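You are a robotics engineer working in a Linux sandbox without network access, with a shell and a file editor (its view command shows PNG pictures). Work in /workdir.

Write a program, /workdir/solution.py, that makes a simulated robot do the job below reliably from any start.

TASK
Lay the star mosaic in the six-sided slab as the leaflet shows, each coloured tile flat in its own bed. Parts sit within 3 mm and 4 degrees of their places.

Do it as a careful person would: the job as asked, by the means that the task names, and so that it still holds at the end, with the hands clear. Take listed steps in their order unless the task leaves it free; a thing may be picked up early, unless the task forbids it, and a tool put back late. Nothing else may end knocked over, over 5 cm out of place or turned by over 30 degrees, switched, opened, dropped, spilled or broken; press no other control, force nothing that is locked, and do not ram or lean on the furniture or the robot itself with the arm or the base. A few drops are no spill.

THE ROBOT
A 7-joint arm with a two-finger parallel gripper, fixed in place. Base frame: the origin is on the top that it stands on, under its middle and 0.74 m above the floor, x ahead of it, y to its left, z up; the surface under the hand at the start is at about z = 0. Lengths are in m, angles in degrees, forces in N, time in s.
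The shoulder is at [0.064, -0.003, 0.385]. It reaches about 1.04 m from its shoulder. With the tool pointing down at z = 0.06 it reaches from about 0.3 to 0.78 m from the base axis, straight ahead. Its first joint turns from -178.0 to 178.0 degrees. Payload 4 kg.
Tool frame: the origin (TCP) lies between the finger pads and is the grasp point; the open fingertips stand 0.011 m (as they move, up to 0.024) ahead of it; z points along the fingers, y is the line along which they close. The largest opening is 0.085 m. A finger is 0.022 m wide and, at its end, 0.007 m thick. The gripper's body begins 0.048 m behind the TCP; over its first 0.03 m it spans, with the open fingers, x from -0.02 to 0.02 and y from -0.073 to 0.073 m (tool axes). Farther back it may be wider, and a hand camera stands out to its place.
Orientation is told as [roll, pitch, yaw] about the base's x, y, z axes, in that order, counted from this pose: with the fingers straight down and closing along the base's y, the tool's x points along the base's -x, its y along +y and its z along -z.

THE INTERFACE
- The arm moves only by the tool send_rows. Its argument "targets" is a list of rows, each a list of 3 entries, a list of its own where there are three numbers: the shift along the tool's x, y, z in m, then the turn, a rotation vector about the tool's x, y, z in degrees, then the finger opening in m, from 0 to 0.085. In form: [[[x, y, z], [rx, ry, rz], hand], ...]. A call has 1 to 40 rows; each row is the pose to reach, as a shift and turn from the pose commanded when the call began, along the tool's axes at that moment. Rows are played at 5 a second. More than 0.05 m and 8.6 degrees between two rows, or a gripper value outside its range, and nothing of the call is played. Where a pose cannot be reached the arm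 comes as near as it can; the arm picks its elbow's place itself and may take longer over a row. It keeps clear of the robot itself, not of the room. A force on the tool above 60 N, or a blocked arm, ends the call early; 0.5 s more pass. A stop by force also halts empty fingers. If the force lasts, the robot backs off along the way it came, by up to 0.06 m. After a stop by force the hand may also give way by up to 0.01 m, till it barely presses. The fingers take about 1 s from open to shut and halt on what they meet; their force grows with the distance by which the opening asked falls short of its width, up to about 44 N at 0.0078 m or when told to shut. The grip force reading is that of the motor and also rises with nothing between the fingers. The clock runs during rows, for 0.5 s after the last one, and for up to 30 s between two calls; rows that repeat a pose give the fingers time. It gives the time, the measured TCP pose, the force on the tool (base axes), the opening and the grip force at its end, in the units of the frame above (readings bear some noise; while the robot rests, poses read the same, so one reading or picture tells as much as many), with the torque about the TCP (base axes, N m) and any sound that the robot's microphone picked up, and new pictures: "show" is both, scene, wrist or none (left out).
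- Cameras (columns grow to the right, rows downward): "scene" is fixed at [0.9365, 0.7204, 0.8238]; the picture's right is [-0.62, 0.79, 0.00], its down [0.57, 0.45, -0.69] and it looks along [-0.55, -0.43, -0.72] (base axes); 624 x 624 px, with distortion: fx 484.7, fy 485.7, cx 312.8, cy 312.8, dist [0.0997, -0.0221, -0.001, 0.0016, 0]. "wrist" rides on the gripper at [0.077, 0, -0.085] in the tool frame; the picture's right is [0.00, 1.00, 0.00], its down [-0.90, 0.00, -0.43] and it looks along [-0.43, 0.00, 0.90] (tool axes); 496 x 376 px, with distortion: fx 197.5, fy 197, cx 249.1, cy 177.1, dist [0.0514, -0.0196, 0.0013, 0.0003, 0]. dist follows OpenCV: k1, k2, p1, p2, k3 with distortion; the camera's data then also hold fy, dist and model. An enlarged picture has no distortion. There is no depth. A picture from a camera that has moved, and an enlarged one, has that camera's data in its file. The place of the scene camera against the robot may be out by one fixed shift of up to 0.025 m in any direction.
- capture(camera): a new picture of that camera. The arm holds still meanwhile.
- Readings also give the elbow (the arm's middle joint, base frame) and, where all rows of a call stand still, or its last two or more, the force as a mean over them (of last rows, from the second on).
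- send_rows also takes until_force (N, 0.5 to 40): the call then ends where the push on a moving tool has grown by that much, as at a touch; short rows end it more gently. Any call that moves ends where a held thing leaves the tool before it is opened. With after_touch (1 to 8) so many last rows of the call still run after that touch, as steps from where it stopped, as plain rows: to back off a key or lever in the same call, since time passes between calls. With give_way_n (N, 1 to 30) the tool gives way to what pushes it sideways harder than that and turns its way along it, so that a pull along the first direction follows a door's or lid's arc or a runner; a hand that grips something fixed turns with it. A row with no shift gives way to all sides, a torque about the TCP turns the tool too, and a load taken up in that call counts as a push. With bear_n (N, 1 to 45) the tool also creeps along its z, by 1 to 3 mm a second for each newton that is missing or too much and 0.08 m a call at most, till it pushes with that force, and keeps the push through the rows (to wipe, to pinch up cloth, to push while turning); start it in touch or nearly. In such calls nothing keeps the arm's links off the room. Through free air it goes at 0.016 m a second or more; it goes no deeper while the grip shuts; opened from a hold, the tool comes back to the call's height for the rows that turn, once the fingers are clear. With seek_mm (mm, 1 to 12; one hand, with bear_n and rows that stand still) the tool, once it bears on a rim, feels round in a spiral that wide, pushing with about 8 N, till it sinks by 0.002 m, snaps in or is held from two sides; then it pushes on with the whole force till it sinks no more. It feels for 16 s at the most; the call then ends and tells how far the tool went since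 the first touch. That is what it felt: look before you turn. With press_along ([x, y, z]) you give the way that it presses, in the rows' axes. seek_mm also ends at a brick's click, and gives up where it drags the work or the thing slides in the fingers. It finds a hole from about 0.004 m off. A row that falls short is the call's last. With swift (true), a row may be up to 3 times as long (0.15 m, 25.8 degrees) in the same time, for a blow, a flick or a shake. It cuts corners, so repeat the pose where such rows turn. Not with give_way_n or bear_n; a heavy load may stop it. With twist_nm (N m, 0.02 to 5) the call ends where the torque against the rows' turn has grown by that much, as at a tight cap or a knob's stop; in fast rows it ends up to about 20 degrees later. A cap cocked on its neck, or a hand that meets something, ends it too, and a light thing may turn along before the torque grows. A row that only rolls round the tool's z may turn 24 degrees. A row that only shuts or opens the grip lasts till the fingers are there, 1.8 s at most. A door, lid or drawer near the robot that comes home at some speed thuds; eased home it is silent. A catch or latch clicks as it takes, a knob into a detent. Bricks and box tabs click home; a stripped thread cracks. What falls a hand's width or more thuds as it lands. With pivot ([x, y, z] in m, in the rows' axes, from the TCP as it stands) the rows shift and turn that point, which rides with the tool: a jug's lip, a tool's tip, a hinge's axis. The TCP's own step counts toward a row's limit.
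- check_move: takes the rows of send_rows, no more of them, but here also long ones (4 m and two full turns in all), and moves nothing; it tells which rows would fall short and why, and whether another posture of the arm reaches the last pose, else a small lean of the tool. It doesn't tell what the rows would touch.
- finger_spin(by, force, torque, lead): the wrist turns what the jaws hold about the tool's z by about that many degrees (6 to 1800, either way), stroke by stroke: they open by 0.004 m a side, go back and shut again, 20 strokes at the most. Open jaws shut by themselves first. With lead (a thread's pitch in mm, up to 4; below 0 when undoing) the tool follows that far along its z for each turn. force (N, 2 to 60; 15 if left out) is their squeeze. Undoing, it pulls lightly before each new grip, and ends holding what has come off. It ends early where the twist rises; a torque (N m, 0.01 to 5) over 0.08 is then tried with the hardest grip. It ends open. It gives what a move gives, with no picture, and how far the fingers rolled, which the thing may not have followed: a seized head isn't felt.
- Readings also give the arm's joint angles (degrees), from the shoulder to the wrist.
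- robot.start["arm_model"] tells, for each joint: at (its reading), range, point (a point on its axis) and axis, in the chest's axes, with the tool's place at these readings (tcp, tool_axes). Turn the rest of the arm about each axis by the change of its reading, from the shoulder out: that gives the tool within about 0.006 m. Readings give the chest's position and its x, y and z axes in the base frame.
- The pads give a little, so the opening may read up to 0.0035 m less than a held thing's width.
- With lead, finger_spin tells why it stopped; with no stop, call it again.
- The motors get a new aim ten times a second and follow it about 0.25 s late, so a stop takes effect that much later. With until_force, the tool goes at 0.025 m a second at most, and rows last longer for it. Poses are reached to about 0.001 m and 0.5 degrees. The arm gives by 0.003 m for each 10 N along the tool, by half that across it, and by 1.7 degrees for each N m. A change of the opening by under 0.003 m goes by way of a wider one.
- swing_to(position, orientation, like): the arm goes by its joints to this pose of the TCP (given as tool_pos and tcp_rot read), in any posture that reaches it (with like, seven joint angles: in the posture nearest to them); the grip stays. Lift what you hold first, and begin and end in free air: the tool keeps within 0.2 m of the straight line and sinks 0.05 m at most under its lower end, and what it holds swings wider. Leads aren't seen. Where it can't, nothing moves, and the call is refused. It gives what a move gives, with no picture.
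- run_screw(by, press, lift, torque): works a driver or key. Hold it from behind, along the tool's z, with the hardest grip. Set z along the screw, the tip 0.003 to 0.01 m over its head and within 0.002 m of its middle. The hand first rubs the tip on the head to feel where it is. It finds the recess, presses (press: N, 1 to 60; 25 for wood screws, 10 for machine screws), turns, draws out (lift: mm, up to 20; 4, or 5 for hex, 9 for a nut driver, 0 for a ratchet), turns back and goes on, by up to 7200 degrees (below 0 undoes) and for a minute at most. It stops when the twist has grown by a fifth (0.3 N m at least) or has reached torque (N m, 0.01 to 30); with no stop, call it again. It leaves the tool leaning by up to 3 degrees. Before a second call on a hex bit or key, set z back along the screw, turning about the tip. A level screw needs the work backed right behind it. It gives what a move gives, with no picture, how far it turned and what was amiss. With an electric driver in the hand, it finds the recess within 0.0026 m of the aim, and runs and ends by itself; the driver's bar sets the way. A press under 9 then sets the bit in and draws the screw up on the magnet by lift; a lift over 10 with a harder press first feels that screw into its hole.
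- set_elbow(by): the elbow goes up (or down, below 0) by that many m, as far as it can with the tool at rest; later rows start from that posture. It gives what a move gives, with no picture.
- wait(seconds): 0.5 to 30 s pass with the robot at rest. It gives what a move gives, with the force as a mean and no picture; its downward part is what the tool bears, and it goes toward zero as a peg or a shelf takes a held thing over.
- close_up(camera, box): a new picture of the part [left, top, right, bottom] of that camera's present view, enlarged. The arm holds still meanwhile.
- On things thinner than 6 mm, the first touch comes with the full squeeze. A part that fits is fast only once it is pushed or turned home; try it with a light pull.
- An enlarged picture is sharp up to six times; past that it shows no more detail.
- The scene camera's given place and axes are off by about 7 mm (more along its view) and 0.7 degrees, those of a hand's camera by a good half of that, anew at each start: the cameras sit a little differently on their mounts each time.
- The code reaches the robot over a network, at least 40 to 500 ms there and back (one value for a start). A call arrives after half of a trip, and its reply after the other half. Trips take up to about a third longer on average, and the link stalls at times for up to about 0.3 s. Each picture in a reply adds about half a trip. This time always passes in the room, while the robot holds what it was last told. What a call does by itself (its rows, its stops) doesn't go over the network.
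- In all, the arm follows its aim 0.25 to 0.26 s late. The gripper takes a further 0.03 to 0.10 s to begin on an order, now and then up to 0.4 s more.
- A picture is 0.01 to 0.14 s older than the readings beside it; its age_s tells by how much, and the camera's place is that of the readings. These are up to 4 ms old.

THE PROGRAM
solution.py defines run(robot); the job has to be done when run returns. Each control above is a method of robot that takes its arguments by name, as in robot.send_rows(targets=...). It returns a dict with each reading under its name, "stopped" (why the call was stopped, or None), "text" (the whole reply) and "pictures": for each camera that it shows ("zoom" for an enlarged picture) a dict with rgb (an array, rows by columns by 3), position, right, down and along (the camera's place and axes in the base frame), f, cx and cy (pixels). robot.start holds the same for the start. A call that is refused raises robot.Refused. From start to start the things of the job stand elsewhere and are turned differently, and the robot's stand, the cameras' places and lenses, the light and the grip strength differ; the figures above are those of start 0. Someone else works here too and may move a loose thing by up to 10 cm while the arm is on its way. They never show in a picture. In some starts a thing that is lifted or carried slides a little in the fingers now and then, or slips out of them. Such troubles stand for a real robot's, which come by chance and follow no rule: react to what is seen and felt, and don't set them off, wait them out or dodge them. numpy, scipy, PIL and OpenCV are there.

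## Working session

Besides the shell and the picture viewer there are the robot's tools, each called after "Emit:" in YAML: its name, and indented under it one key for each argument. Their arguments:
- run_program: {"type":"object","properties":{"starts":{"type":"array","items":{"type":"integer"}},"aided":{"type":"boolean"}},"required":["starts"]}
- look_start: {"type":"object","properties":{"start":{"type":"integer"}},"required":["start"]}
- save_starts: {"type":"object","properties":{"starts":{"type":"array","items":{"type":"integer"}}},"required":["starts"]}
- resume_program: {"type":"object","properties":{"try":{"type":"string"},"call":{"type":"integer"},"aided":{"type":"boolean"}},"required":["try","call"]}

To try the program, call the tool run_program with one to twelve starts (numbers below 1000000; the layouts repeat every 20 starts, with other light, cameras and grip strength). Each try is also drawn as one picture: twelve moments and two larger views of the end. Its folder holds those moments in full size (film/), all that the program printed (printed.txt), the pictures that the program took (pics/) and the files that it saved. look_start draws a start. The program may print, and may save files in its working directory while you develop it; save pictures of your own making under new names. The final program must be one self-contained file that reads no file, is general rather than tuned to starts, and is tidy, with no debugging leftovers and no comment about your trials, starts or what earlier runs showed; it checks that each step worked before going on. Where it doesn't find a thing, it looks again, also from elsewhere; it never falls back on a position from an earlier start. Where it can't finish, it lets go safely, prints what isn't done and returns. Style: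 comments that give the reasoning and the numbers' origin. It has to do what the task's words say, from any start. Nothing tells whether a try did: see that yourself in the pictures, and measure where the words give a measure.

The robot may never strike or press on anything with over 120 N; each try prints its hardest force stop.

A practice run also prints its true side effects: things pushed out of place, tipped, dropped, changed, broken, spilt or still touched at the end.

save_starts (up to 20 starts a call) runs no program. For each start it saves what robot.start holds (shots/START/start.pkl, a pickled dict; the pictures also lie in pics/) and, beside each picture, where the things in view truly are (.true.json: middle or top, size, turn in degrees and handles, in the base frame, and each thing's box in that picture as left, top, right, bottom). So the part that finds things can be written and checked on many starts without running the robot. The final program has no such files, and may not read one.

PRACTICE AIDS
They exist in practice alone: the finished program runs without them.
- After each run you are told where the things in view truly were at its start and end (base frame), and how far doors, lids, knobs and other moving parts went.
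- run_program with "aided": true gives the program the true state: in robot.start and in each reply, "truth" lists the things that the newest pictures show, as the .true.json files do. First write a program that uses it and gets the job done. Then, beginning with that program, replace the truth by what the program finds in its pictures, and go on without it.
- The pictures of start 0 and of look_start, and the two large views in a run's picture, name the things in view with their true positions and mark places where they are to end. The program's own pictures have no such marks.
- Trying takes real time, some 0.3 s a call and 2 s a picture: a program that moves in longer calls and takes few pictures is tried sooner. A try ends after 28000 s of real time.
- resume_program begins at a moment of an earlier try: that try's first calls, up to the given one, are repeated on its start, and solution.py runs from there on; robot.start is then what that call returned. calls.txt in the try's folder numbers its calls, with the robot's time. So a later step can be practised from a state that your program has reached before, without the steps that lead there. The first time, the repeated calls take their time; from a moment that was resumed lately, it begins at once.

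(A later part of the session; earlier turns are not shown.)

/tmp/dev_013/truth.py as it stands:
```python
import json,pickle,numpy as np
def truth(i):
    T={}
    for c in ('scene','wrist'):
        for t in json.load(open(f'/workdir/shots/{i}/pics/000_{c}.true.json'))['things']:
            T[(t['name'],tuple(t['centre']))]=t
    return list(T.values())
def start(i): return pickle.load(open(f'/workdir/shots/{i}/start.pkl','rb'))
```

```bash
cd /workdir && sed -n 1,340p dev/p4_job.py
```

```text
# --------------------------------------------------------------- the cameras
class Eyes:
    """Takes pictures; those of the hand camera come corrected for its mount."""

    def __init__(self, arm):
        self.arm, self.robot = arm, arm.robot
        self.lens = View(self.robot.start["pictures"]["wrist"])
        self.stated = arm.pose.inverse() * self.lens.pose
        self.mount = Pose([0, 0, 0])
        self.grey = table_colour(self.lens)

    @property
    def camera(self):
        """The hand camera's pose in the tool's axes."""
        return self.stated * self.mount

    def hand(self):
        return [self.arm.pose.apply(solid) for solid in hand_outline(self.arm.gap)]

    def hand_view(self, picture):
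        """The camera's place is taken from the tool's: the picture's own is off by a
        millimetre that does not turn with the hand, so no mount would account for it."""
        return View(dict(picture, position=self.arm.pose.apply(self.stated.p)), self.mount)

    def scene(self):
        return View(self.robot.capture(camera="scene")["pictures"]["scene"])

    def wide(self):
        return self.hand_view(self.robot.capture(camera="wrist")["pictures"]["wrist"]).cover(self.hand())

    def zoom(self, point, radius):
        """An enlarged picture of a level disc, two tiles thick, round the point."""
        size = np.array(self.lens.covered.shape[::-1])
        disc = np.concatenate([ring(radius, range(0, 360, 30), z) for z in (-TILE_HEIGHT, TILE_HEIGHT)])
        pixels = self.lens.project(point + disc, self.arm.pose * self.camera)
        low, high = np.clip([pixels.min(0), pixels.max(0)], 0, size)
        if pixels.min() <= -1e4 or (high - low).min() < 30:
            low, high = (0, 0), size
        reply = self.robot.close_up(camera="wrist", box=[int(edge) for edge in (*low, *high)])
        return self.hand_view(reply["pictures"]["zoom"])


# ------------------------------------------------------------------- the job
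CARRY_HEIGHT = 0.08        # of the TCP: a held tile passes 2 cm over the mosaic and cannot fall far
ABOVE_LEAFLET = LEAFLET_HEIGHT + 0.065
LOOK_BACK = 0.03           # the last look at a tile is taken this far before the grasp
HOVER = 0.022              # and the last look at a bed this far above the release
FINGER_ROOM = 0.0008       # kept between fingertips and the tiles already laid
LONGEST_DROP = 0.009       # above the bed's floor; the dividers' slopes guide the fall
GOOD_TILE_FIT, GOOD_SLAB_FIT = 0.7, 0.55      # shares of edges; wrong poses stay far below

Sighting = namedtuple("Sighting", "score colour pose")
# A grasp serves to lay a tile in its bed, to move it to a better spot, or to turn it over.
Grasp = namedtuple("Grasp", "pose side use")
LAY, MOVE, TURN = "lay", "move", "turn"


class Job:
    def __init__(self, robot):
        self.robot = robot
        self.arm = Arm(robot)
        self.eyes = Eyes(self.arm)
        self.leaflet = self.slab = None
        self.scene_error = np.zeros(3)
        self.sightings = []
        self.laid = {}             # bearing of a bed: colour of the tile in it
        self.held = None           # the held tile's pose in the tool's axes
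        self.tumbled = set()       # colours of which a tile may have landed any way up
        self.failed = []           # grasp poses that did not work for the present bed

    # .................................................................. moving
    def leaflet_room(self, poses, opening=OPEN):
        if self.leaflet is None:
            return np.inf
        hand = hand_shape(opening)
        balls = np.concatenate([part for pose in poses for part in (
            np.column_stack([pose.apply(hand[:, :3]), hand[:, 3]]), forearm_shape(pose))])
        return (leaflet_gap(balls[:, :3], self.leaflet) - balls[:, 3]).min()

    def way_to(self, goal, then=()):
        """The lowest rows to the goal that clear the leaflet and that the arm can follow."""
        start = self.arm.pose
        if np.linalg.norm(goal.p - start.p) < 0.02 and goal.angle_to(start) < 22:
            rows = straight(start, goal)
            return rows if self.arm.can_follow(rows + list(then)) else None
        wanted = min(0.03, self.leaflet_room([start, goal]) - 0.004)
        heights = (CARRY_HEIGHT, 0.14, 0.22) if self.leaflet else ()
        for height in (*heights, ABOVE_LEAFLET):
            routes = (self.arm.route(goal, height, timing) for timing in (1, 3, 1 / 3))
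            rows = next((rows for rows in routes if self.leaflet_room(rows) >= wanted), None)
            if rows and self.arm.can_follow(rows + list(then)):
                return rows
        return None

    def go(self, goal, opening=None, then=()):
        """Travels to the goal; two rows at rest let the arm settle for a picture."""
        if self.arm.wrist_inverted and self.leaflet and not self.held:
            # The swing is small where the wrist is nearly straight, and safe away from the leaflet.
            away = np.clip(bearing(self.leaflet.p - AXIS) - 100, -80, 0)
            rows = self.way_to(from_polar([away, 0.33, 0.16, to_polar(self.arm.pose)[3], 0, 0]))
            if rows and self.arm.follow(rows):
                self.arm.right_wrist()
        self.arm.raise_elbow()
        rows = self.way_to(goal, then)
        return rows is not None and self.arm.follow(rows + [goal] * 2, opening)

    def view_from_above(self, point, distance, spin_change=0):
        """Brings the camera over the point, as squarely as reach and leaflet allow."""
        azimuth, wanted = bearing(point - AXIS), self.arm.spin + spin_change
        options = itertools.product(range(-60, 61, 10), [self.arm.spin, *range(-330, -29, 30)])
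        tries = 0
        for lean, spin in sorted(options, key=lambda o: 8 * abs(o[0]) + abs(o[1] - wanted)):
            axes = from_polar([azimuth, 0, 0, spin, 0, lean]).R
            pose = Pose(point - axes @ (self.eyes.camera.p + distance * UP), axes)
            if (in_reach(pose) and lowest_point(pose, OPEN) > 0.045
                    and self.leaflet_room([pose]) > 0.04):
                if self.go(pose, OPEN):
                    return True
                tries += 1
                if tries == 4:
                    break
        return False

    # ............................................................... the table
    def survey(self):
        """Finds leaflet and slab, with the arm in other places while it hides them."""
        views = [View(self.robot.start["pictures"]["scene"]), self.eyes.lens]
        leaflets, slabs, scenes = [], [], []
        for azimuth in (-50, 55, -95, 0):
            if self.go(from_polar([azimuth, 0.36, ABOVE_LEAFLET, -150, 0, 0])):
                views += [self.eyes.scene(), self.eyes.wide()]
            for scene, wide in zip(views[::2], views[1::2]):
                scenes.append(scene)
                leaflets.append(find_leaflet(scene, table_colour(scene)))
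                slabs.append(find_slab(scene, table_colour(scene)))
            views = []
            leaflet, slab = (max(found, key=lambda item: item[0]) for found in (leaflets, slabs))
            if leaflet[0] > 0.66 and slab[0] > 0.6:
                break
        if leaflet[0] < 0.57 or slab[0] < 0.4:
            return False
        self.leaflet = leaflet[1]
        if not self.calibrate(slab[1].p):
            return False
        self.scene_error = slab[1].p - self.slab.p
        self.leaflet = self.leaflet.shifted(-self.scene_error)
        # The slab has six equal corners; the mosaic is laid as the leaflet's reader sees it.
        self.slab = lying(*self.slab.p, self.leaflet.yaw + wrap(self.slab.yaw - self.leaflet.yaw, 60))
        for scene in scenes:
            self.note_tiles(scene, table_colour(scene), self.scene_error)
        return True

    def calibrate(self, middle):
        """Measures the hand camera's mount and the slab together.

        Spinning the hand shows the camera's shift, a second height its tilt, and
        a step to each side its twist.
        """
        views, slabs = [], []
        for z, spin, aside in ((0.19, -180, 0), (0.19, -180, -0.08), (0.19, -180, 0.08),
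                               (0.085, -270, 0), (0.085, -180, 0), (0.085, -90, 0)):
            pose = above(middle, z, spin, aside)
            if self.leaflet_room([pose]) < 0.04 or not self.go(pose, OPEN):
                continue
            if not views:
                self.eyes.grey = table_colour(self.eyes.wide())
            view = self.eyes.zoom(middle, 0.14 if views else 0.2).cover(self.eyes.hand())
            _, rough = find_slab(view, self.eyes.grey, low=middle - 0.25, high=middle + 0.25)
            if slabs:
                rough = lying(*rough.p, slabs[0].yaw + wrap(rough.yaw - slabs[0].yaw, 60))
            share, slab = fit_slab(view, self.eyes.grey, rough, 0.008, [9, 9, 9, 0.3, 0.3, 9])
            if share > GOOD_SLAB_FIT:
                if slabs and flat_distance(slab.p, slabs[-1].p) > 0.025:
                    return self.calibrate(slab.p * [1, 1, 0])      # it was moved meanwhile
                views.append(view)
                slabs.append(slab)
                middle = slab.p * [1, 1, 0]
        if len(views) < 4:
            return False
        share, self.eyes.mount, self.slab = calibrate(views, self.eyes.grey, slabs)
        return share > GOOD_SLAB_FIT

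    def is_laid(self, colour, tile):
        return any(laid == colour and flat_distance(tile.p, bed_pose(self.slab, angle).p) < 0.025
                   for angle, laid in self.laid.items())

    def note_tiles(self, view, grey, error=0.0, **options):
        """Adds the loose tiles in a picture to the sightings, and returns them."""
        found = []
        for score, colour, pose, grounded in find_tiles(view, grey, self.tumbled, **options):
            pose = pose.shifted(-error)
            sight = np.linspace(view.pose.p - error, pose.p, 150)
            on_slab = flat_distance(pose.p, self.slab.p) < SLAB_RADIUS
            # The leaflet's drawings are tiles too, and so are those in their beds.
            if leaflet_gap(sight, self.leaflet).min() > 0.025 and not self.is_laid(colour, pose):
                found.append(Sighting(score + 0.5 * (grounded or on_slab), colour, pose))
        self.sightings = found + [old for old in self.sightings if not any(
            new.colour == old.colour and flat_distance(old.pose.p, new.pose.p) < 0.04 for new in found)]
        return found

    def searches(self):
        """Each step looks for tiles anew: with the fixed camera, then with the hand's."""
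        yield
        for azimuth in (-70, 70, -35, 35, 0, -105, 100):
            if self.go(from_polar([azimuth, 0.45, ABOVE_LEAFLET, -180, 0, 0]), OPEN):
                scene = self.eyes.scene()
                self.note_tiles(scene, table_colour(scene), self.scene_error)
                self.note_tiles(self.eyes.wide(), self.eyes.grey)
                yield

    def look_for(self, colour, place, distance, spin_change=0):
        """The rough pose of the tile of this colour that is nearest to the place, if any is near."""
        if not self.view_from_above(place, distance, spin_change):
            return None
        found = self.note_tiles(self.eyes.wide(), self.eyes.grey, cell=0.002, low=place - 0.2, high=place + 0.2)
        found = [s for s in found if s.colour == colour and s.score > 0.6]
        nearest = min(found, key=lambda s: flat_distance(s.pose.p, place), default=None)
        self.sightings = [s for s in self.sightings if s is not nearest]
        return nearest and nearest.pose

    def candidates(self, colour):
        """Rough poses of tiles of this colour, each just seen by the hand camera."""
        for _ in self.searches():
            while any(sighting.colour == colour for sighting in self.sightings):
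                guess = max((s for s in self.sightings if s.colour == colour), key=lambda s: s.score)
                self.sightings = [s for s in self.sightings if s is not guess]
                place = guess.pose.p
                # A tile may have been moved by 10 cm, perhaps to where the fingers hide it.
                tile = (self.look_for(colour, place, 0.22)
                        or self.look_for(colour, place, 0.32, 180 if self.arm.spin < -180 else -180))
                if tile and flat_distance(tile.p, place) > 0.05:
                    # Only from straight above does its unknown height not falsify its place.
                    tile = self.look_for(colour, tile.p, 0.22) or tile
                if tile:
                    yield tile

    def laid_tiles(self):
        return [bed_pose(self.slab, angle) for angle in self.laid]

    def slab_view(self):
        """An enlarged picture of the slab, with what the hand and the tiles hide marked."""
        solids = self.eyes.hand() + [tile_corners(tile, 0.003) for tile in self.laid_tiles()]
        if self.held:
            solids.append(tile_corners(self.arm.pose * self.held, 0.004))
        return self.eyes.zoom(self.slab.p + SLAB_HEIGHT * UP, 0.125).cover(solids)

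    def slab_in_place(self):
        """From close over a bed, too little of the rim shows to measure it, but enough to check it."""
        return fit_slab(self.slab_view(), self.eyes.grey, self.slab, 0.0015)[0] > 0.45

    def find_slab_again(self):
        """Measures the slab anew, as it may have been moved; the tiles in it tell how it is turned."""
        for z, spin in ((0.13, -180), (0.22, -90), (0.22, -270)):
            if not self.go(above(self.slab.p, z, spin)):
                continue
            view, last = self.eyes.wide(), self.slab
            score, rough = find_slab(view, self.eyes.grey, low=last.p - 0.28, high=last.p + 0.28)

            def merit(slab):
                return (sum(colour_of(view, self.eyes.grey, bed_pose(slab, angle)) == colour
                            for angle, colour in self.laid.items()) - abs(wrap(slab.yaw - last.yaw)) / 200)

            self.slab = max((lying(*rough.p, rough.yaw + 60 * k) for k in range(6)), key=merit)
            share, self.slab = fit_slab(self.slab_view(), self.eyes.grey, self.slab, 0.008)
            if score > 0.4 and share > GOOD_SLAB_FIT:
                return True
            self.slab = last
        return False

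    # .................................................................. picking
    def finger_floor(self, angle):
        """The height that the fingertips must stay above at this bed."""
        bed = bed_pose(self.slab, angle)
        # The middles of beds that share a side are 43 mm apart, of others 75 or more.
        crowded = any(flat_distance(bed.p, tile.p) < 0.06 for tile in self.laid_tiles())
        return (MOSAIC_TOP if crowded else SLAB_HEIGHT) + FINGER_ROOM

    def release_poses(self, angle, held):
        """Tool poses in reach that let a tile, held like this, go level over the bed."""
        bed, poses = bed_pose(self.slab, angle), []
        for flip in (0, 180):
            pose = bed * lying(0, 0, 0, flip) * held.inverse()
            drop = max(0.0003, self.finger_floor(angle) - lowest_point(pose, TILE_WIDTH))
            pose = pose.shifted(drop * UP)
            if (drop < LONGEST_DROP and pose.tilt < 27 and in_reach(pose)
                    and self.leaflet_room([pose]) > 0.02):
                poses.append(pose)
        return poses

    def hand_fits(self, pose, tile, opening, others):
        """Whether the hand clears leaflet, table, slab and these other tiles, open and shut."""
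        balls = np.concatenate([hand_shape(opening), hand_shape(opening - 0.016)])
        points, radii = pose.apply(balls[:, :3]), balls[:, 3]
        gaps = [prism_gap(points, self.slab, (30, 90, 150), SLAB_RADIUS * np.sqrt(3) / 2, SLAB_HEIGHT)]
        gaps += [prism_gap(points, other, (60, 120), TILE_WIDTH / 2, TILE_HEIGHT / 2)
                 for other in others if flat_distance(other.p, tile.p) > 0.025]
        return ((np.min([points[:, 2], *gaps], 0) - radii * 1.3).min() > 0.0005
                and self.leaflet_room([pose, backed_off(pose, LOOK_BACK)], opening) > 0.02)

    def grasps(self, tile, angle, uses):
        """Ways to take the tile for one of these uses, best first.

        To be laid it is held just as the bed allows. A tile at the edge of reach
        is gripped any way that works, set down nearer and taken again.
        """
        depth = 0.005 if self.finger_floor(angle) > MOSAIC_TOP else 0.008
        options = [(abs(pitch), side, pitch, depth + abs(pitch) * 1e-4, LAY)
                   for side in (60, 120) for pitch in range(-20, 21, 5)]
        options += [(0, side, -45, 0.011, TURN) for side in (60, 120)]
        options += [(40 + abs(pitch) / 2 + 25 * (side == 0) + 2000 * (0.01 - deep), side, pitch, deep, MOVE)
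                    for side in (60, 120, 0) for pitch in range(-60, 61, 10) for deep in (0.01, 0.006, 0.003)]
        ranked = []
        for cost, side, pitch, deep, use in options:
            grip = grip_on(side, pitch, deep)
            if use not in uses or use == LAY and not self.release_poses(angle, grip.inverse()):
                continue
            for flip in (0, 180):
                pose = tile * lying(0, 0, 0, flip) * grip
                if in_reach(pose) and in_reach(backed_off(pose, LOOK_BACK)) and not any(
                        flat_distance(pose.p, old.p) < 0.015 and pose.angle_to(old) < 8 for old in self.failed):
                    travel = abs(to_polar(pose)[3] - self.arm.spin) / 40
                    ranked.append((cost + travel, Grasp(pose, side, use)))
        ranked.sort(key=lambda item: item[0])
        # Sightings are rough and some are false, so in the end the fingers feel their way.
        for others in ([s.pose for s in self.sightings], []):
            for _, grasp in ranked:
                if self.hand_fits(grasp.pose, tile, approach_opening(grasp), others + self.laid_tiles()):
                    yield grasp

    def fit_lying(self, fit, rough):
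        """(Share of edges that agree, pose) of a tile that lies on whatever is at this place."""
        on_slab = flat_distance(rough.p, self.slab.p) < SLAB_RADIUS + 0.02
        supports = (BED_FLOOR, SLAB_HEIGHT, MOSAIC_TOP) if on_slab else (0.0, BOARD_HEIGHT)
        levels = [support + TILE_HEIGHT / 2 for support in supports]
        # A tile that rests on the edge of a board leans by 7 to 20 degrees.
        middle = fit.at_height(rough, np.mean(levels)).p
        guesses = [rough] + [Pose(middle, turn(ring(13, hinge)) @ yawed(rough.yaw)) for hinge in range(0, 360, 60)]
        share, tile = fit.best(guesses, levels)
        return share, tile.shifted(max(TILE_HEIGHT / 2 - tile.p[2], 0) * UP)
```

```bash
cd /workdir && sed -n 341,670p dev/p4_job.py; cat dev/devtail.py
```

```text
    def measure_tile(self, colour, rough, face_up):
        """The tile's exact pose from a close look, or None if it is not there."""
        fit = TileFit(self.eyes.zoom(rough.p, 0.05), colour, self.eyes.grey, face_up=face_up)
        share, tile = self.fit_lying(fit, rough)
        return tile if share > GOOD_TILE_FIT else None

    def inspect(self, colour, rough):
        """Sees from above which way up a tile is; gives its pose and what may be done with it."""
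        if not self.view_from_above(rough.p, 0.16):
            return rough, (MOVE,)
        fit = TileFit(self.eyes.zoom(rough.p, 0.055), colour, self.eyes.grey)
        share, tile = self.fit_lying(fit, rough)
        if share < 0.85:
            # On its side a tile shows its top wall, 11 mm to one side of its middle.
            on_edge = [lying(*rough.p[:2], TILE_WIDTH / 2, rough.yaw + yaw)
                       * Pose([shift * np.sign(slope), 0, 0], turn([90, 0, 0]) @ yawed(slope))
                       for yaw in (0, -15, 15) for slope in (-30, 30) for shift in (0, -0.008)]
            # Or it leans steeply on the slab or on another tile.
            propped = [Pose(rough.p * [1, 1, 0] + height * UP, turn(ring(tilt, rough.yaw + hinge)) @ yawed(rough.yaw))
                       for tilt, height in ((30, 0.02), (50, 0.02), (35, 0.032)) for hinge in range(30, 390, 60)]
            share, tile = best_of([(share, tile)] + [fit.fit(guess) for guess in on_edge + propped])
        if share < GOOD_TILE_FIT:
            return rough, (MOVE,)
        if tile.tilt > 60:
            self.topple(tile)
            return tile, ()
        sight = tile.inverse().apply(fit.view.pose.p)
        if np.hypot(*sight[:2]) > 0.4 * sight[2]:
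            return tile, (MOVE,)       # seen aslant, the two chamfers cannot be told apart
        return tile, (TURN if shows_its_back(fit.view, tile) else LAY, MOVE)

    def topple(self, tile):
        """Tips over a tile that stands on its side, with a light push of the shut fingers."""
        normal = bearing(tile.R[:, 2])
        # It is to fall towards the middle of the table, yet not on the slab.
        pushes = sorted(ring(1.0, [normal, normal + 180]),
                        key=lambda push: abs(flat_distance(tile.p + 0.05 * push, self.slab.p) - 0.22))
        for push, lean, flip in itertools.product(pushes, (0, 20, -20, 40, -40), (0, 180)):
            axes = turn(lean * push) @ yawed(bearing(push) + flip) @ POINTING_DOWN
            end = backed_off(Pose(tile.p + 0.008 * UP, axes), tip_lead(SHUT))
            start = end.shifted(-0.03 * push)
            if (in_reach(start) and in_reach(end) and self.leaflet_room([start, end]) > 0.02
                    and self.go(start.shifted(0.03 * UP), SHUT)):
                if self.arm.feel(start):
                    self.arm.feel(end)
                self.arm.line(self.arm.pose.shifted(0.03 * UP))
                return

    def holding(self):
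        """The pads read up to 3.5 mm under a thing's width; empty ones shut fully."""
        if self.arm.gap < TILE_WIDTH - 0.006:
            self.held = None
        return self.held is not None

    def take(self, colour, tile, angle, uses):
        """Picks the tile up; gives the grasp used, or None."""
        measured = False
        for _ in range(5):
            for grasp in itertools.islice(self.grasps(tile, angle, uses), 25):
                over = backed_off(grasp.pose, LOOK_BACK)
                aimed = (measured and np.linalg.norm(over.p - self.arm.pose.p) < 0.012
                         and over.angle_to(self.arm.pose) < 9)
                if self.go(over, approach_opening(grasp), straight(over, grasp.pose, 0.01)):
                    break
                self.failed.append(grasp.pose)
            else:
                return None
            if aimed:
                return grasp if self.close_on(tile, grasp) else None
            tile, measured = self.measure_tile(colour, tile, TURN not in uses), True
            if tile is None:
                return None
        return None

    def close_on(self, tile, grasp):
        """Feels down to the grasp, shuts the fingers and lifts; true if the tile came along."""
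        if self.arm.feel(grasp.pose):
            self.arm.settle(grasp.pose)
        if np.linalg.norm(self.arm.pose.p - grasp.pose.p) < 0.003:
            self.arm.grip(SHUT)
            if abs(self.arm.gap - (TILE_WIDTH if grasp.side else TILE_LENGTH)) < 0.005:
                # The fingers centre and square the tile; only its place along them may be off.
                self.held = grasp.pose.inverse() * tile
                self.held.p += (grasp.pose.p - self.arm.pose.p) @ grasp.pose.R * [1, 0, 1]
            else:
                self.arm.grip(approach_opening(grasp))
        self.arm.line(backed_off(self.arm.pose, LOOK_BACK).shifted(0.006 * UP), step=0.015)
        if not self.holding():
            self.failed.append(grasp.pose)
        return self.holding()

    # .................................................................. placing
    def measure_held(self, colour):
        """Measures the tile in the fingers, where it may have slid or swung."""
        tool = self.arm.pose
        fit = TileFit(self.eyes.zoom((tool * self.held).p, 0.05), colour, self.eyes.grey)
        guesses = [tool * self.held]
        for swing, slide in itertools.product((0, 15, -15, 30, -30), (0.003, -0.003)):
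            guesses.append(tool * Pose(self.held.p + slide * UP, turn([0, swing, 0]) @ self.held.R))
        share, tile = fit.best(guesses, [guesses[0].p[2]])
        if share > GOOD_TILE_FIT:
            self.held = tool.inverse() * tile
        return share > GOOD_TILE_FIT

    def let_go(self, wider=0.008):
        """Opens only so far that the tile is free, and rises clear of it."""
        self.arm.grip(min(self.arm.gap + wider, OPEN))
        self.held = None
        self.arm.line(self.arm.pose.shifted(0.025 * UP), step=0.015)

    def lay(self, colour, angle):
        """Carries the held tile to its bed and lets it in; false if the hold does not suit."""
        measured = False
        for _ in range(4):
            poses = self.release_poses(angle, self.held)
            if not poses:
                return False

            def effort(pose):
                # With the camera towards the slab's middle, more of the rim is in view.
                outward = (pose.p - self.slab.p)[:2] @ pose.R[:2, 0]
                return abs(to_polar(pose)[3] - self.arm.spin) + (0 if measured else 1500 * outward)

            release = min(poses, key=effort)
            hover = release.shifted(HOVER * UP)
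            if measured and flat_distance(hover.p, self.arm.pose.p) < 0.008 and hover.angle_to(self.arm.pose) < 6:
                break
            if not self.go(hover) or not self.holding():
                return False
            if not self.measure_held(colour):
                return False
            measured = measured or self.slab_in_place() or self.find_slab_again()
            if not measured or not self.holding():
                return False
        else:
            return False
        # It is aimed in free air, 4 mm short, and then goes down till it is there or touches.
        self.arm.line(hover)
        if self.holding() and self.arm.feel(release.shifted(0.004 * UP)):
            self.arm.settle(release.shifted(0.004 * UP))
            if self.holding() and self.arm.feel(release, 3.0):
                self.arm.settle(release)
        if self.holding() and self.arm.pose.p[2] > release.p[2] + 0.006:
            self.arm.line(hover)       # something lies in the bed
            return False
        self.let_go()
        return True

    def free_spots(self):
        """Places in easy reach where the fixed camera sees only bare table, or only board."""
        scene = self.eyes.scene()
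        plan = Plan(scene, 0.004, 0.005)
        maps = colour_maps(plan.rgb, table_colour(scene))
        disc, surround = (plan.stencil(ring(radius, range(0, 360, 20)), 0, radius) for radius in (0.06, 0.12))
        inland = mean_under(maps["table"] + maps["board"], surround)       # low near the table's edge
        spots = []
        for ground, height in (("table", 0.0), ("board", BOARD_HEIGHT)):
            bare = (0.6 * mean_under(maps[ground], disc) + 0.4 * inland)[::4, ::4]
            for point, share in zip(plan.points[::4, ::4][bare > 0.6], bare[bare > 0.6]):
                point = (point - self.scene_error) * [1, 1, 0] + height * UP
                if (0.3 < flat_distance(point, AXIS) < 0.6 and leaflet_gap(point, self.leaflet) > 0.12
                        and flat_distance(point, self.slab.p) > SLAB_RADIUS + 0.07
                        and all(flat_distance(point, s.pose.p) > 0.09 for s in self.sightings)):
                    spots.append((flat_distance(point, self.arm.pose.p) + 3 * (1 - share), point))
        chosen = []
        for _, point in sorted(spots, key=lambda spot: spot[0]):
            if all(flat_distance(point, other) > 0.08 for other in chosen):
                chosen.append(point)
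        return chosen[:5]

    def set_down(self, turn_over=False):
        """Puts the held tile on a free spot, from where it can be taken afresh.

        To be turned over, it was gripped with the hand leaning 45 degrees one way.
        With the hand at 65 the other way it stands 20 past upright, and topples.
        """
        held = self.held
        stance = held.inverse()
        if turn_over:
            stance = Pose([0, 0, 0], POINTING_DOWN @ turn([0, 65, 0])) * Pose(-held.p)
        stance = stance.shifted(-tile_corners(stance * held)[:, 2].min() * UP)
        others = [sighting.pose for sighting in self.sightings] + self.laid_tiles()
        for spot in self.free_spots():
            poses = [pose for pose in (lying(*spot, yaw) * stance for yaw in range(0, 360, 15))
                     if in_reach(pose) and in_reach(pose.shifted(0.03 * UP)) and self.leaflet_room([pose]) > 0.04
                     and self.hand_fits(pose, pose * held, 0.06, others)]
            # With its wrist at half reach the arm has room to spare at every joint.
            poses.sort(key=lambda pose: np.abs(to_polar(pose) - to_polar(self.arm.pose))[3:].sum()
                       + 2000 * abs(flat_distance(wrist_of(pose), AXIS) - 0.48))
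            for pose in poses[:3]:
                over = pose.shifted(0.03 * UP)
                if self.holding() and self.go(over, then=straight(over, pose, 0.01)):
                    # A touch ends the descent, at the latest 4 mm under the height expected.
                    self.arm.feel(pose.shifted(-0.004 * UP), 3.0)
                    if self.arm.pose.p[2] < pose.p[2] + 0.012:
                        return self.let_go(0.03 if turn_over else 0.008)
                    self.arm.line(over)
                    break
        if self.holding():
            self.arm.feel(self.arm.pose.shifted(-self.arm.pose.p[2] * UP), 3.0)
            self.let_go()

    # ................................................................. checking
    def over_bed(self, angle, sides, opening):
        """The handiest pose with the fingertips across a bed, level with the mosaic's top."""
        for pitch in sorted(range(-20, 21, 5), key=abs):
            poses = [pose for side in sides
                     for pose in self.release_poses(angle, grip_on(side, pitch, 0.005).inverse())]
            if poses:
                pose = min(poses, key=lambda pose: abs(to_polar(pose)[3] - self.arm.spin))
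                return pose.shifted((MOSAIC_TOP - lowest_point(pose, opening)) * UP)
        return None

    def seated(self, colour, angle):
        """Looks at the tile in a bed and pats it with the shut fingers.

        Its top is at the mosaic's height only if it lies flat on the bed's floor;
        where it rides on a divider, the fingertips meet it some 3 mm higher.
        """
        pose = self.over_bed(angle, (60, 120), SHUT)
        if pose is None or not self.go(pose.shifted(HOVER * UP), SHUT):
            return False
        if colour_of(self.eyes.wide(), self.eyes.grey, bed_pose(self.slab, angle)) != colour:
            return False
        if self.arm.feel(pose.shifted(0.004 * UP), 3.0):
            self.arm.line(pose.shifted(-0.003 * UP), step=0.001, until_force=3.0)
        rise = lowest_point(self.arm.pose, SHUT) - MOSAIC_TOP
        self.arm.line(pose.shifted(HOVER * UP))
        return abs(rise) < 0.0013

    def square_up(self, angle):
        """Shuts the fingers to just under a tile's width right over the mosaic, both ways.

        That slides a tile which rides on a divider into its bed, and passes over
        one that is already down.
        """
        for side in (60, 120):
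            pose = self.over_bed(angle, [side], TILE_WIDTH)
            if pose and self.go(pose.shifted(HOVER * UP), 0.062):
                low = pose.shifted(FINGER_ROOM * UP)
                if self.arm.feel(low) and self.arm.settle(low):
                    self.arm.grip(TILE_WIDTH - 0.002)
                    self.arm.grip(0.05)
                self.arm.line(pose.shifted(HOVER * UP))

    def is_done(self, colour, angle):
        """Checks a bed. If its tile is not in place, the slab is measured anew and the tile squared up."""
        if self.seated(colour, angle):
            return True
        self.find_slab_again()
        self.square_up(angle)
        return self.seated(colour, angle)

    # ................................................................ the steps
    def fill(self, colour, angle):
        """Gets a tile of the colour into the bed, however often it has to be taken."""
        self.failed = []
        for tile in itertools.islice(self.candidates(colour), 14):
            tile, uses = self.inspect(colour, tile) if colour in self.tumbled else (tile, (LAY, MOVE))
            if self.is_laid(colour, tile):
                continue
            bed = bed_pose(self.slab, angle)
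            in_bed = flat_distance(tile.p, bed.p) < 0.012 and abs(wrap(tile.yaw - bed.yaw, 180)) < 20
            if in_bed and LAY in uses and self.is_done(colour, angle):
                return True
            grasp = self.take(colour, tile, angle, uses)
            if grasp and grasp.use == LAY and self.lay(colour, angle) and self.is_done(colour, angle):
                return True
            if self.holding():
                self.set_down(grasp.use == TURN)
            # Set down, slipped or not gripped: it lies about under the hand, and comes next.
            place = self.arm.pose.apply(0.04 * UP) if grasp else tile.p
            self.sightings.append(Sighting(2.0, colour, lying(*place[:2], TILE_HEIGHT / 2, 0)))
            self.tumbled.add(colour)
        return False

    def work(self):
        """Lays the tiles in the leaflet's order, then checks each again and mends what is amiss."""
        beds = [(colour, angle) for colour, angles in STEPS for angle in angles]
        for _ in range(3):
            for colour, angle in beds:
                if angle not in self.laid and self.fill(colour, angle):
                    self.laid[angle] = colour
            self.find_slab_again()
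            for colour, angle in beds:
                if angle in self.laid and not self.is_done(colour, angle):
                    del self.laid[angle]
                    self.sightings.append(Sighting(2.0, colour, bed_pose(self.slab, angle)))
            if len(self.laid) == len(beds):
                break

    def withdraw(self):
        if self.holding():
            self.set_down()
        polar = to_polar(self.arm.pose)
        self.go(from_polar([polar[0], 0.4, ABOVE_LEAFLET, np.clip(polar[3], *SPIN_RANGE), 0, 0]), OPEN)


def above(point, z, spin, aside=0.0):
    """The upright hand over a point, or so far to its left, as nearly as reach allows."""
    radius = flat_distance(point, AXIS)
    return pulled_into_reach(from_polar([bearing(point - AXIS) + np.degrees(aside / radius), radius, z, spin, 0, 0]))


def approach_opening(grasp):
    """9 mm of room on each side of a tile's width; all there is for its length."""
    return TILE_WIDTH + 0.018 if grasp.side else OPEN


def lowest_point(pose, opening):
    balls = hand_shape(opening)
    return (pose.apply(balls[:, :3])[:, 2] - balls[:, 3]).min()


def run(robot):
    job = Job(robot)
    try:
        if job.survey():
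            job.work()
        else:
            print("The slab or the leaflet was not found.")
    except robot.Refused as refusal:
        print("The robot refused a call:", refusal)
    job.withdraw()
    missing = [colour for colour, angles in STEPS for angle in angles if angle not in job.laid]
    print("Not laid: " + ", ".join(missing) if missing else "All twelve tiles lie in their beds.")


# ---- development logging
import pickle, time as _time, traceback
_out = open('out.txt', 'w', buffering=1); _depth = [0]; _job = [None]; _truth = {}; _npic = [0]; _pics = []
def _log(*a): _out.write('  ' * _depth[0] + ' '.join(map(str, a)) + '\n')
def _f(x):
    if isinstance(x, Pose): return '<%.1f %.1f %.1f y%.1f t%.1f>' % (*(x.p * 1000), x.yaw, x.tilt)
    if isinstance(x, (float, np.floating)): return '%.3f' % x
    if isinstance(x, np.ndarray): return str(x.round(3))
    if isinstance(x, (tuple, list)): return '(' + ','.join(map(_f, x[:4])) + ')'
    if isinstance(x, (str, int, bool, np.bool_)) or x is None: return str(x)
    return '.'
def _near(p):
    T = [t for t in _truth.get('now') or [] if t['name'].endswith(('tile', 'slab'))]
    if not T: return ''
    t = min(T, key=lambda t: np.linalg.norm(np.array(t['centre']) - p.p))
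    return '[err %s y%.1f tilt%s %s]' % (((p.p - t['centre']) * 1000).round(1), wrap(p.yaw - t['yaw'], 60), t['tilt'], t['name'][:6])
def _wrap(owner, name, before=False, args=True, extra=None):
    fn = getattr(owner, name) if owner else globals()[name]
    def w(*a, **k):
        if before: _log(name, *([_f(x) for x in a[1:]] if args else []), '@%.0f' % _job[0].arm.reply['time'])
        _depth[0] += 1
        try: r = fn(*a, **k)
        finally: _depth[0] -= 1
        _log('=' if before else name, *([_f(x) for x in a[1:]] if args and not before else []), '->', _f(r), extra(a, r) if extra else '')
        return r
    if owner: setattr(owner, name, w)
    else: globals()[name] = w
for n in 'survey calibrate fill take close_on lay set_down seated square_up find_slab_again inspect topple'.split(): _wrap(Job, n, True)
_wrap(Job, 'go', args=False, extra=lambda a, r: '%s j%s sunk%.2f' % (to_polar(a[1]).round(2).tolist(), np.round(a[0].arm.reply['joint angles']).astype(int).tolist(), sum(elbow_circle(a[0].arm.pose)[:2])[2] - a[0].arm.reply['elbow'][2]))
_wrap(Job, 'measure_held', args=False, extra=lambda a, r: _f(a[0].held))
_wrap(Job, 'note_tiles', args=False, extra=lambda a, r: '#%d n=%d' % (_npic[0], len(r)))
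_f0 = _f
def _f(x): return '%s%.2f(%.0f,%.0f)' % (x.colour[0], x.score, *x.pose.p[:2] * 1000) if isinstance(x, Sighting) else _f0(x)
_wrap(TileFit, 'best', args=False, extra=lambda a, r: '#%d ' % _npic[0] + _near(r[1]))
_wrap(None, 'fit_slab', args=False, extra=lambda a, r: '#%d ' % _npic[0] + _near(r[1]))
_wrap(None, 'calibrate', args=False, extra=lambda a, r: '%s %s' % (Rotation.from_matrix(r[1].R).as_rotvec(degrees=True).round(2), _near(r[2])))
_wrap(None, 'find_leaflet', args=False); _wrap(None, 'find_slab', args=False)
_wrap(None, 'colour_of', args=False)
_line = Arm.line
def _line2(self, goal, opening=None, step=0.04, **k):
    r = _line(self, goal, opening, step, **k)
    if step == 0.001: _log('PAT rise %.1f' % (1000 * (lowest_point(self.pose, SHUT) - MOSAIC_TOP)), self.reply['force'], _near(self.pose.shifted(-0.03 * UP)))
    return r
Arm.line = _line2
_wrap(Arm, 'feel', args=False, extra=lambda a, r: 'err %s F%s' % (((a[0].pose.p - a[1].p) * 1000).round(1), a[0].reply['force']))
_wrap(Arm, 'right_wrist', extra=lambda a, r: np.round(a[0].reply['joint angles']))
_wrap(None, 'shows_its_back', args=False, extra=lambda a, r: _near(a[1]))
_wrap(Arm, 'grip', extra=lambda a, r: a[0].gap)
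class _Robot:
    def __init__(self, r): self.r, self.start, self.Refused = r, r.start, r.Refused
    def __getattr__(self, n):
        def call(**k):
            r = getattr(self.r, n)(**k)
            if r.get('pictures'):
                _npic[0] += 1; _truth['now'] = r.get('truth'); j = _job[0]
                pic = dict(list(r['pictures'].values())[0]); pic['rgb'] = cv2.imencode('.png', np.asarray(pic['rgb'], np.uint8))[1]
                pickle.dump(dict(n=_npic[0], pic=pic, truth=r.get('truth'), tool=(j.arm.pose.p, j.arm.pose.R), gap=j.arm.gap, mount=(j.eyes.mount.p, j.eyes.mount.R), campos=j.arm.pose.apply(j.eyes.stated.p), grey=j.eyes.grey, laid=dict(j.laid), slab=j.slab and (j.slab.p, j.slab.R), held=j.held and (j.held.p, j.held.R)), _pk); _pk.flush()
            if n == 'set_elbow': _log('ELBOW', k, np.round(r['joint angles']).astype(int), r['time'] - _job[0].arm.reply['time'])
            if r.get('stopped'): _log('STOPPED', r['stopped'][:70], r.get('force'))
            if n == 'check_move' and 'short' in r['text']: _log('CHECK', r['text'][:140].replace('\n', ' '))
            elif n == 'send_rows':
                for line in r['text'].split('\n'):
                    if any(w in line for w in ('sound', 'short', 'heard')): _log('NOTE', line[:160])
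            return r
        return call
_pk = open('log.pkl', 'wb')
_init = Job.__init__
def _init2(self, r): _job[0] = self; _init(self, r)
Job.__init__ = _init2
_run = run
def run(robot):
    t0 = _time.time(); c0 = _time.process_time()
    try: _run(_Robot(robot))
    except Exception: _log(traceback.format_exc()); print(traceback.format_exc()[-900:])
    print('sim time %.0f real %.0f cpu %.0f pictures %d' % (_job[0].arm.reply['time'], _time.time() - t0, _time.process_time() - c0, _npic[0]))
```

```bash
cd /workdir && cat dev/load.py /tmp/ed.py dev/stat.sh dev/ep.sh; ls; ls dev; ls runs 2>/dev/null | tail -30
```

```text
import sys,time,pickle,glob; sys.path.insert(0,'/workdir/dev')
from truth import *; from sheet import sheet
for f in ('p0_head','p1_find','p2_fit','p3_arm','p4_job'): exec(open(f'/workdir/dev/{f}.py').read())
np.set_printoptions(suppress=True,linewidth=200)
def draw(view,marks,pose):
    im=view.rgb.astype(np.uint8).copy()
    for m in marks:
        for p,q,w in zip(view.project(pose.apply(m.points)),m.found,m.weights):
            if abs(p).max()<2000:
                cv2.circle(im,tuple((p*16).astype(int)),20,(0,255,0) if w>0.2 else (255,0,255),-1,cv2.LINE_AA,4)
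                if abs(q).max()<2000: cv2.line(im,tuple((p*16).astype(int)),tuple((q*16).astype(int)),(255,0,0),1,cv2.LINE_AA,4)
    return im
def calib_log(L,n=None):
    W=[l for l in L if l['tag']=='wide']
    V=[View(l['pic']) for l in L if l['tag']=='slab'][:n]
    g=table_colour(View(W[0]['pic'])) if W else table_colour(V[0])
    ts=[t for l in L for t in (l['truth'] or []) if 'slab' in t['name']][0]; c=np.array(ts['centre'])
    S=[]
    for v in V:
        sc,s=find_slab(v,g,low=c-0.2,high=c+0.2); s=lying(*s.p,ts['yaw']+wrap(s.yaw-ts['yaw'],60)); q,s=fit_slab(v,g,s,0.008,freedom=[9,9,9,.3,.3,9]); S.append(s)
    q,mount,slab=calibrate(V,g,S)
    return V,g,q,mount,slab,ts
def loadlog(run):
    f=open(glob.glob(f'/workdir/runs/{run}*/log.pkl')[0],'rb'); D={}
    while True:
        try: l=pickle.load(f)
        except EOFError: return D
        D[l['n']]=l
def V(l,mount=True):
    p=dict(l['pic']); p['rgb']=cv2.imdecode(p['rgb'],1)
    if mount and 'campos' in l: p['position']=l['campos']
    return View(p,Pose(*l['mount']) if mount else None)
def pics(run,ns,cols=3,w=496,h=376):
    D=loadlog(run); sheet([V(D[n]).rgb.astype(np.uint8) for n in ns],'/workdir/view/a.png',cols,w,h)

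class _O: pass
def mock(D, n, scenes=(1,)):
    """A Job without robot, in the state of picture n."""
    l=D[n]; j=Job.__new__(Job); a=Arm.__new__(Arm); j.arm=a; a.pose=Pose(*l['tool']); a.reply={'opening':l['gap']}
    j.slab=Pose(*l['slab']); j.held=l['held'] and Pose(*l['held']); j.laid=l['laid']; j.sightings=[]; j.failed=[]; j.tumbled=set()
    S=[V(D[k],False) for k in scenes]
    j.scene_error=find_slab(S[0],table_colour(S[0]))[1].p-j.slab.p
    j.leaflet=find_leaflet(S[0],table_colour(S[0]))[1].shifted(-j.scene_error)
    for s in S: j.note_tiles(s,table_colour(s),j.scene_error)
    j.eyes=_O(); j.eyes.scene=lambda: V(l,False); j.eyes.grey=l['grey']
    return j

def edit(p,*pairs):
    s=open(p).read()
    for a,b in pairs:
        assert s.count(a)==1,(p,a,s.count(a)); s=s.replace(a,b)
    open(p,'w').write(s)
def between(p,a,b,new):
    s=open(p).read(); i=s.index(a); j=s.index(b,i); open(p,'w').write(s[:i]+new+s[j:])
#!/bin/bash
for r in runs/$1*; do f=$r/out.txt
echo "$(basename $r) slips $(grep -c 'held thing left' $f) takes $(grep -c '^ *take ' $f) setdown $(grep -c '^ *set_down' $f) insp $(grep -c '^ *inspect' $f) back $(grep -c 'its_back -> True' $f) topple $(grep -c '^ *topple' $f) sq $(grep -c '^ *square_up' $f) refind $(grep -c '^ *find_slab_again' $f) wrist $(grep -c right_wrist $f) gofalse $(grep -c 'go -> False' $f) heldfalse $(grep -c 'measure_held -> False' $f) | $(grep -h ' calibrate ->' $f | sed 's/.*>) //' | cut -c1-55)"
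done
echo PAT; cat runs/$1*/out.txt | grep PAT | awk '{print $3}' | sort -n | uniq -c | awk '{printf "%s:%s ", $2,$1}'; echo
echo hover slab share; cat runs/$1*/out.txt | grep -A1 measure_held | grep fit_slab | sed 's/.*-> (//' | cut -d, -f1 | sort -n | head -15 | tr '\n' ' '; echo
#!/bin/bash
# episodes (fills) of a run that match a pattern
grep -v "CHECK\|feel -> True\|grip 0\|ELBOW\|colour_of\|= -> \(True\|None\)\|go -> " runs/$1/out.txt | cut -c1-135 | awk -v pat="$2" '/^fill/{k++} {a[k]=a[k] $0 "\n"} $0~pat{m[k]=1} END{for(i=1;i<=k;i++) if(m[i]) printf "%s", a[i]}'
__pycache__
build.sh
dev
pics
runs
shots
solution.py
start0
view
collect.py
colstat.py
devtail.py
ep.sh
leaf.py
lib0.py
lib1.py
load.py
p0_head.py
p1_find.py
p2_fit.py
p3_arm.py
p4_job.py
sheet.py
stat.sh
t2.py
t3.py
t4.py
t5.py
t_cal.py
t_face.py
t_find.py
t_seat.py
t_slab.py
t_tile.py
truth.py
x_flip.py
010_start100
010_start102
010_start104
010_start105
010_start109
010_start110
010_start113
010_start114
013_start120
013_start122
013_start124
013_start126
013_start127
013_start128
014_start121
014_start123
014_start125
014_start129
014_start130
014_start131
014_start132
014_start133
015_start124
015_start126
015_start134
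015_start135
015_start136
015_start137
015_start138
015_start139
```

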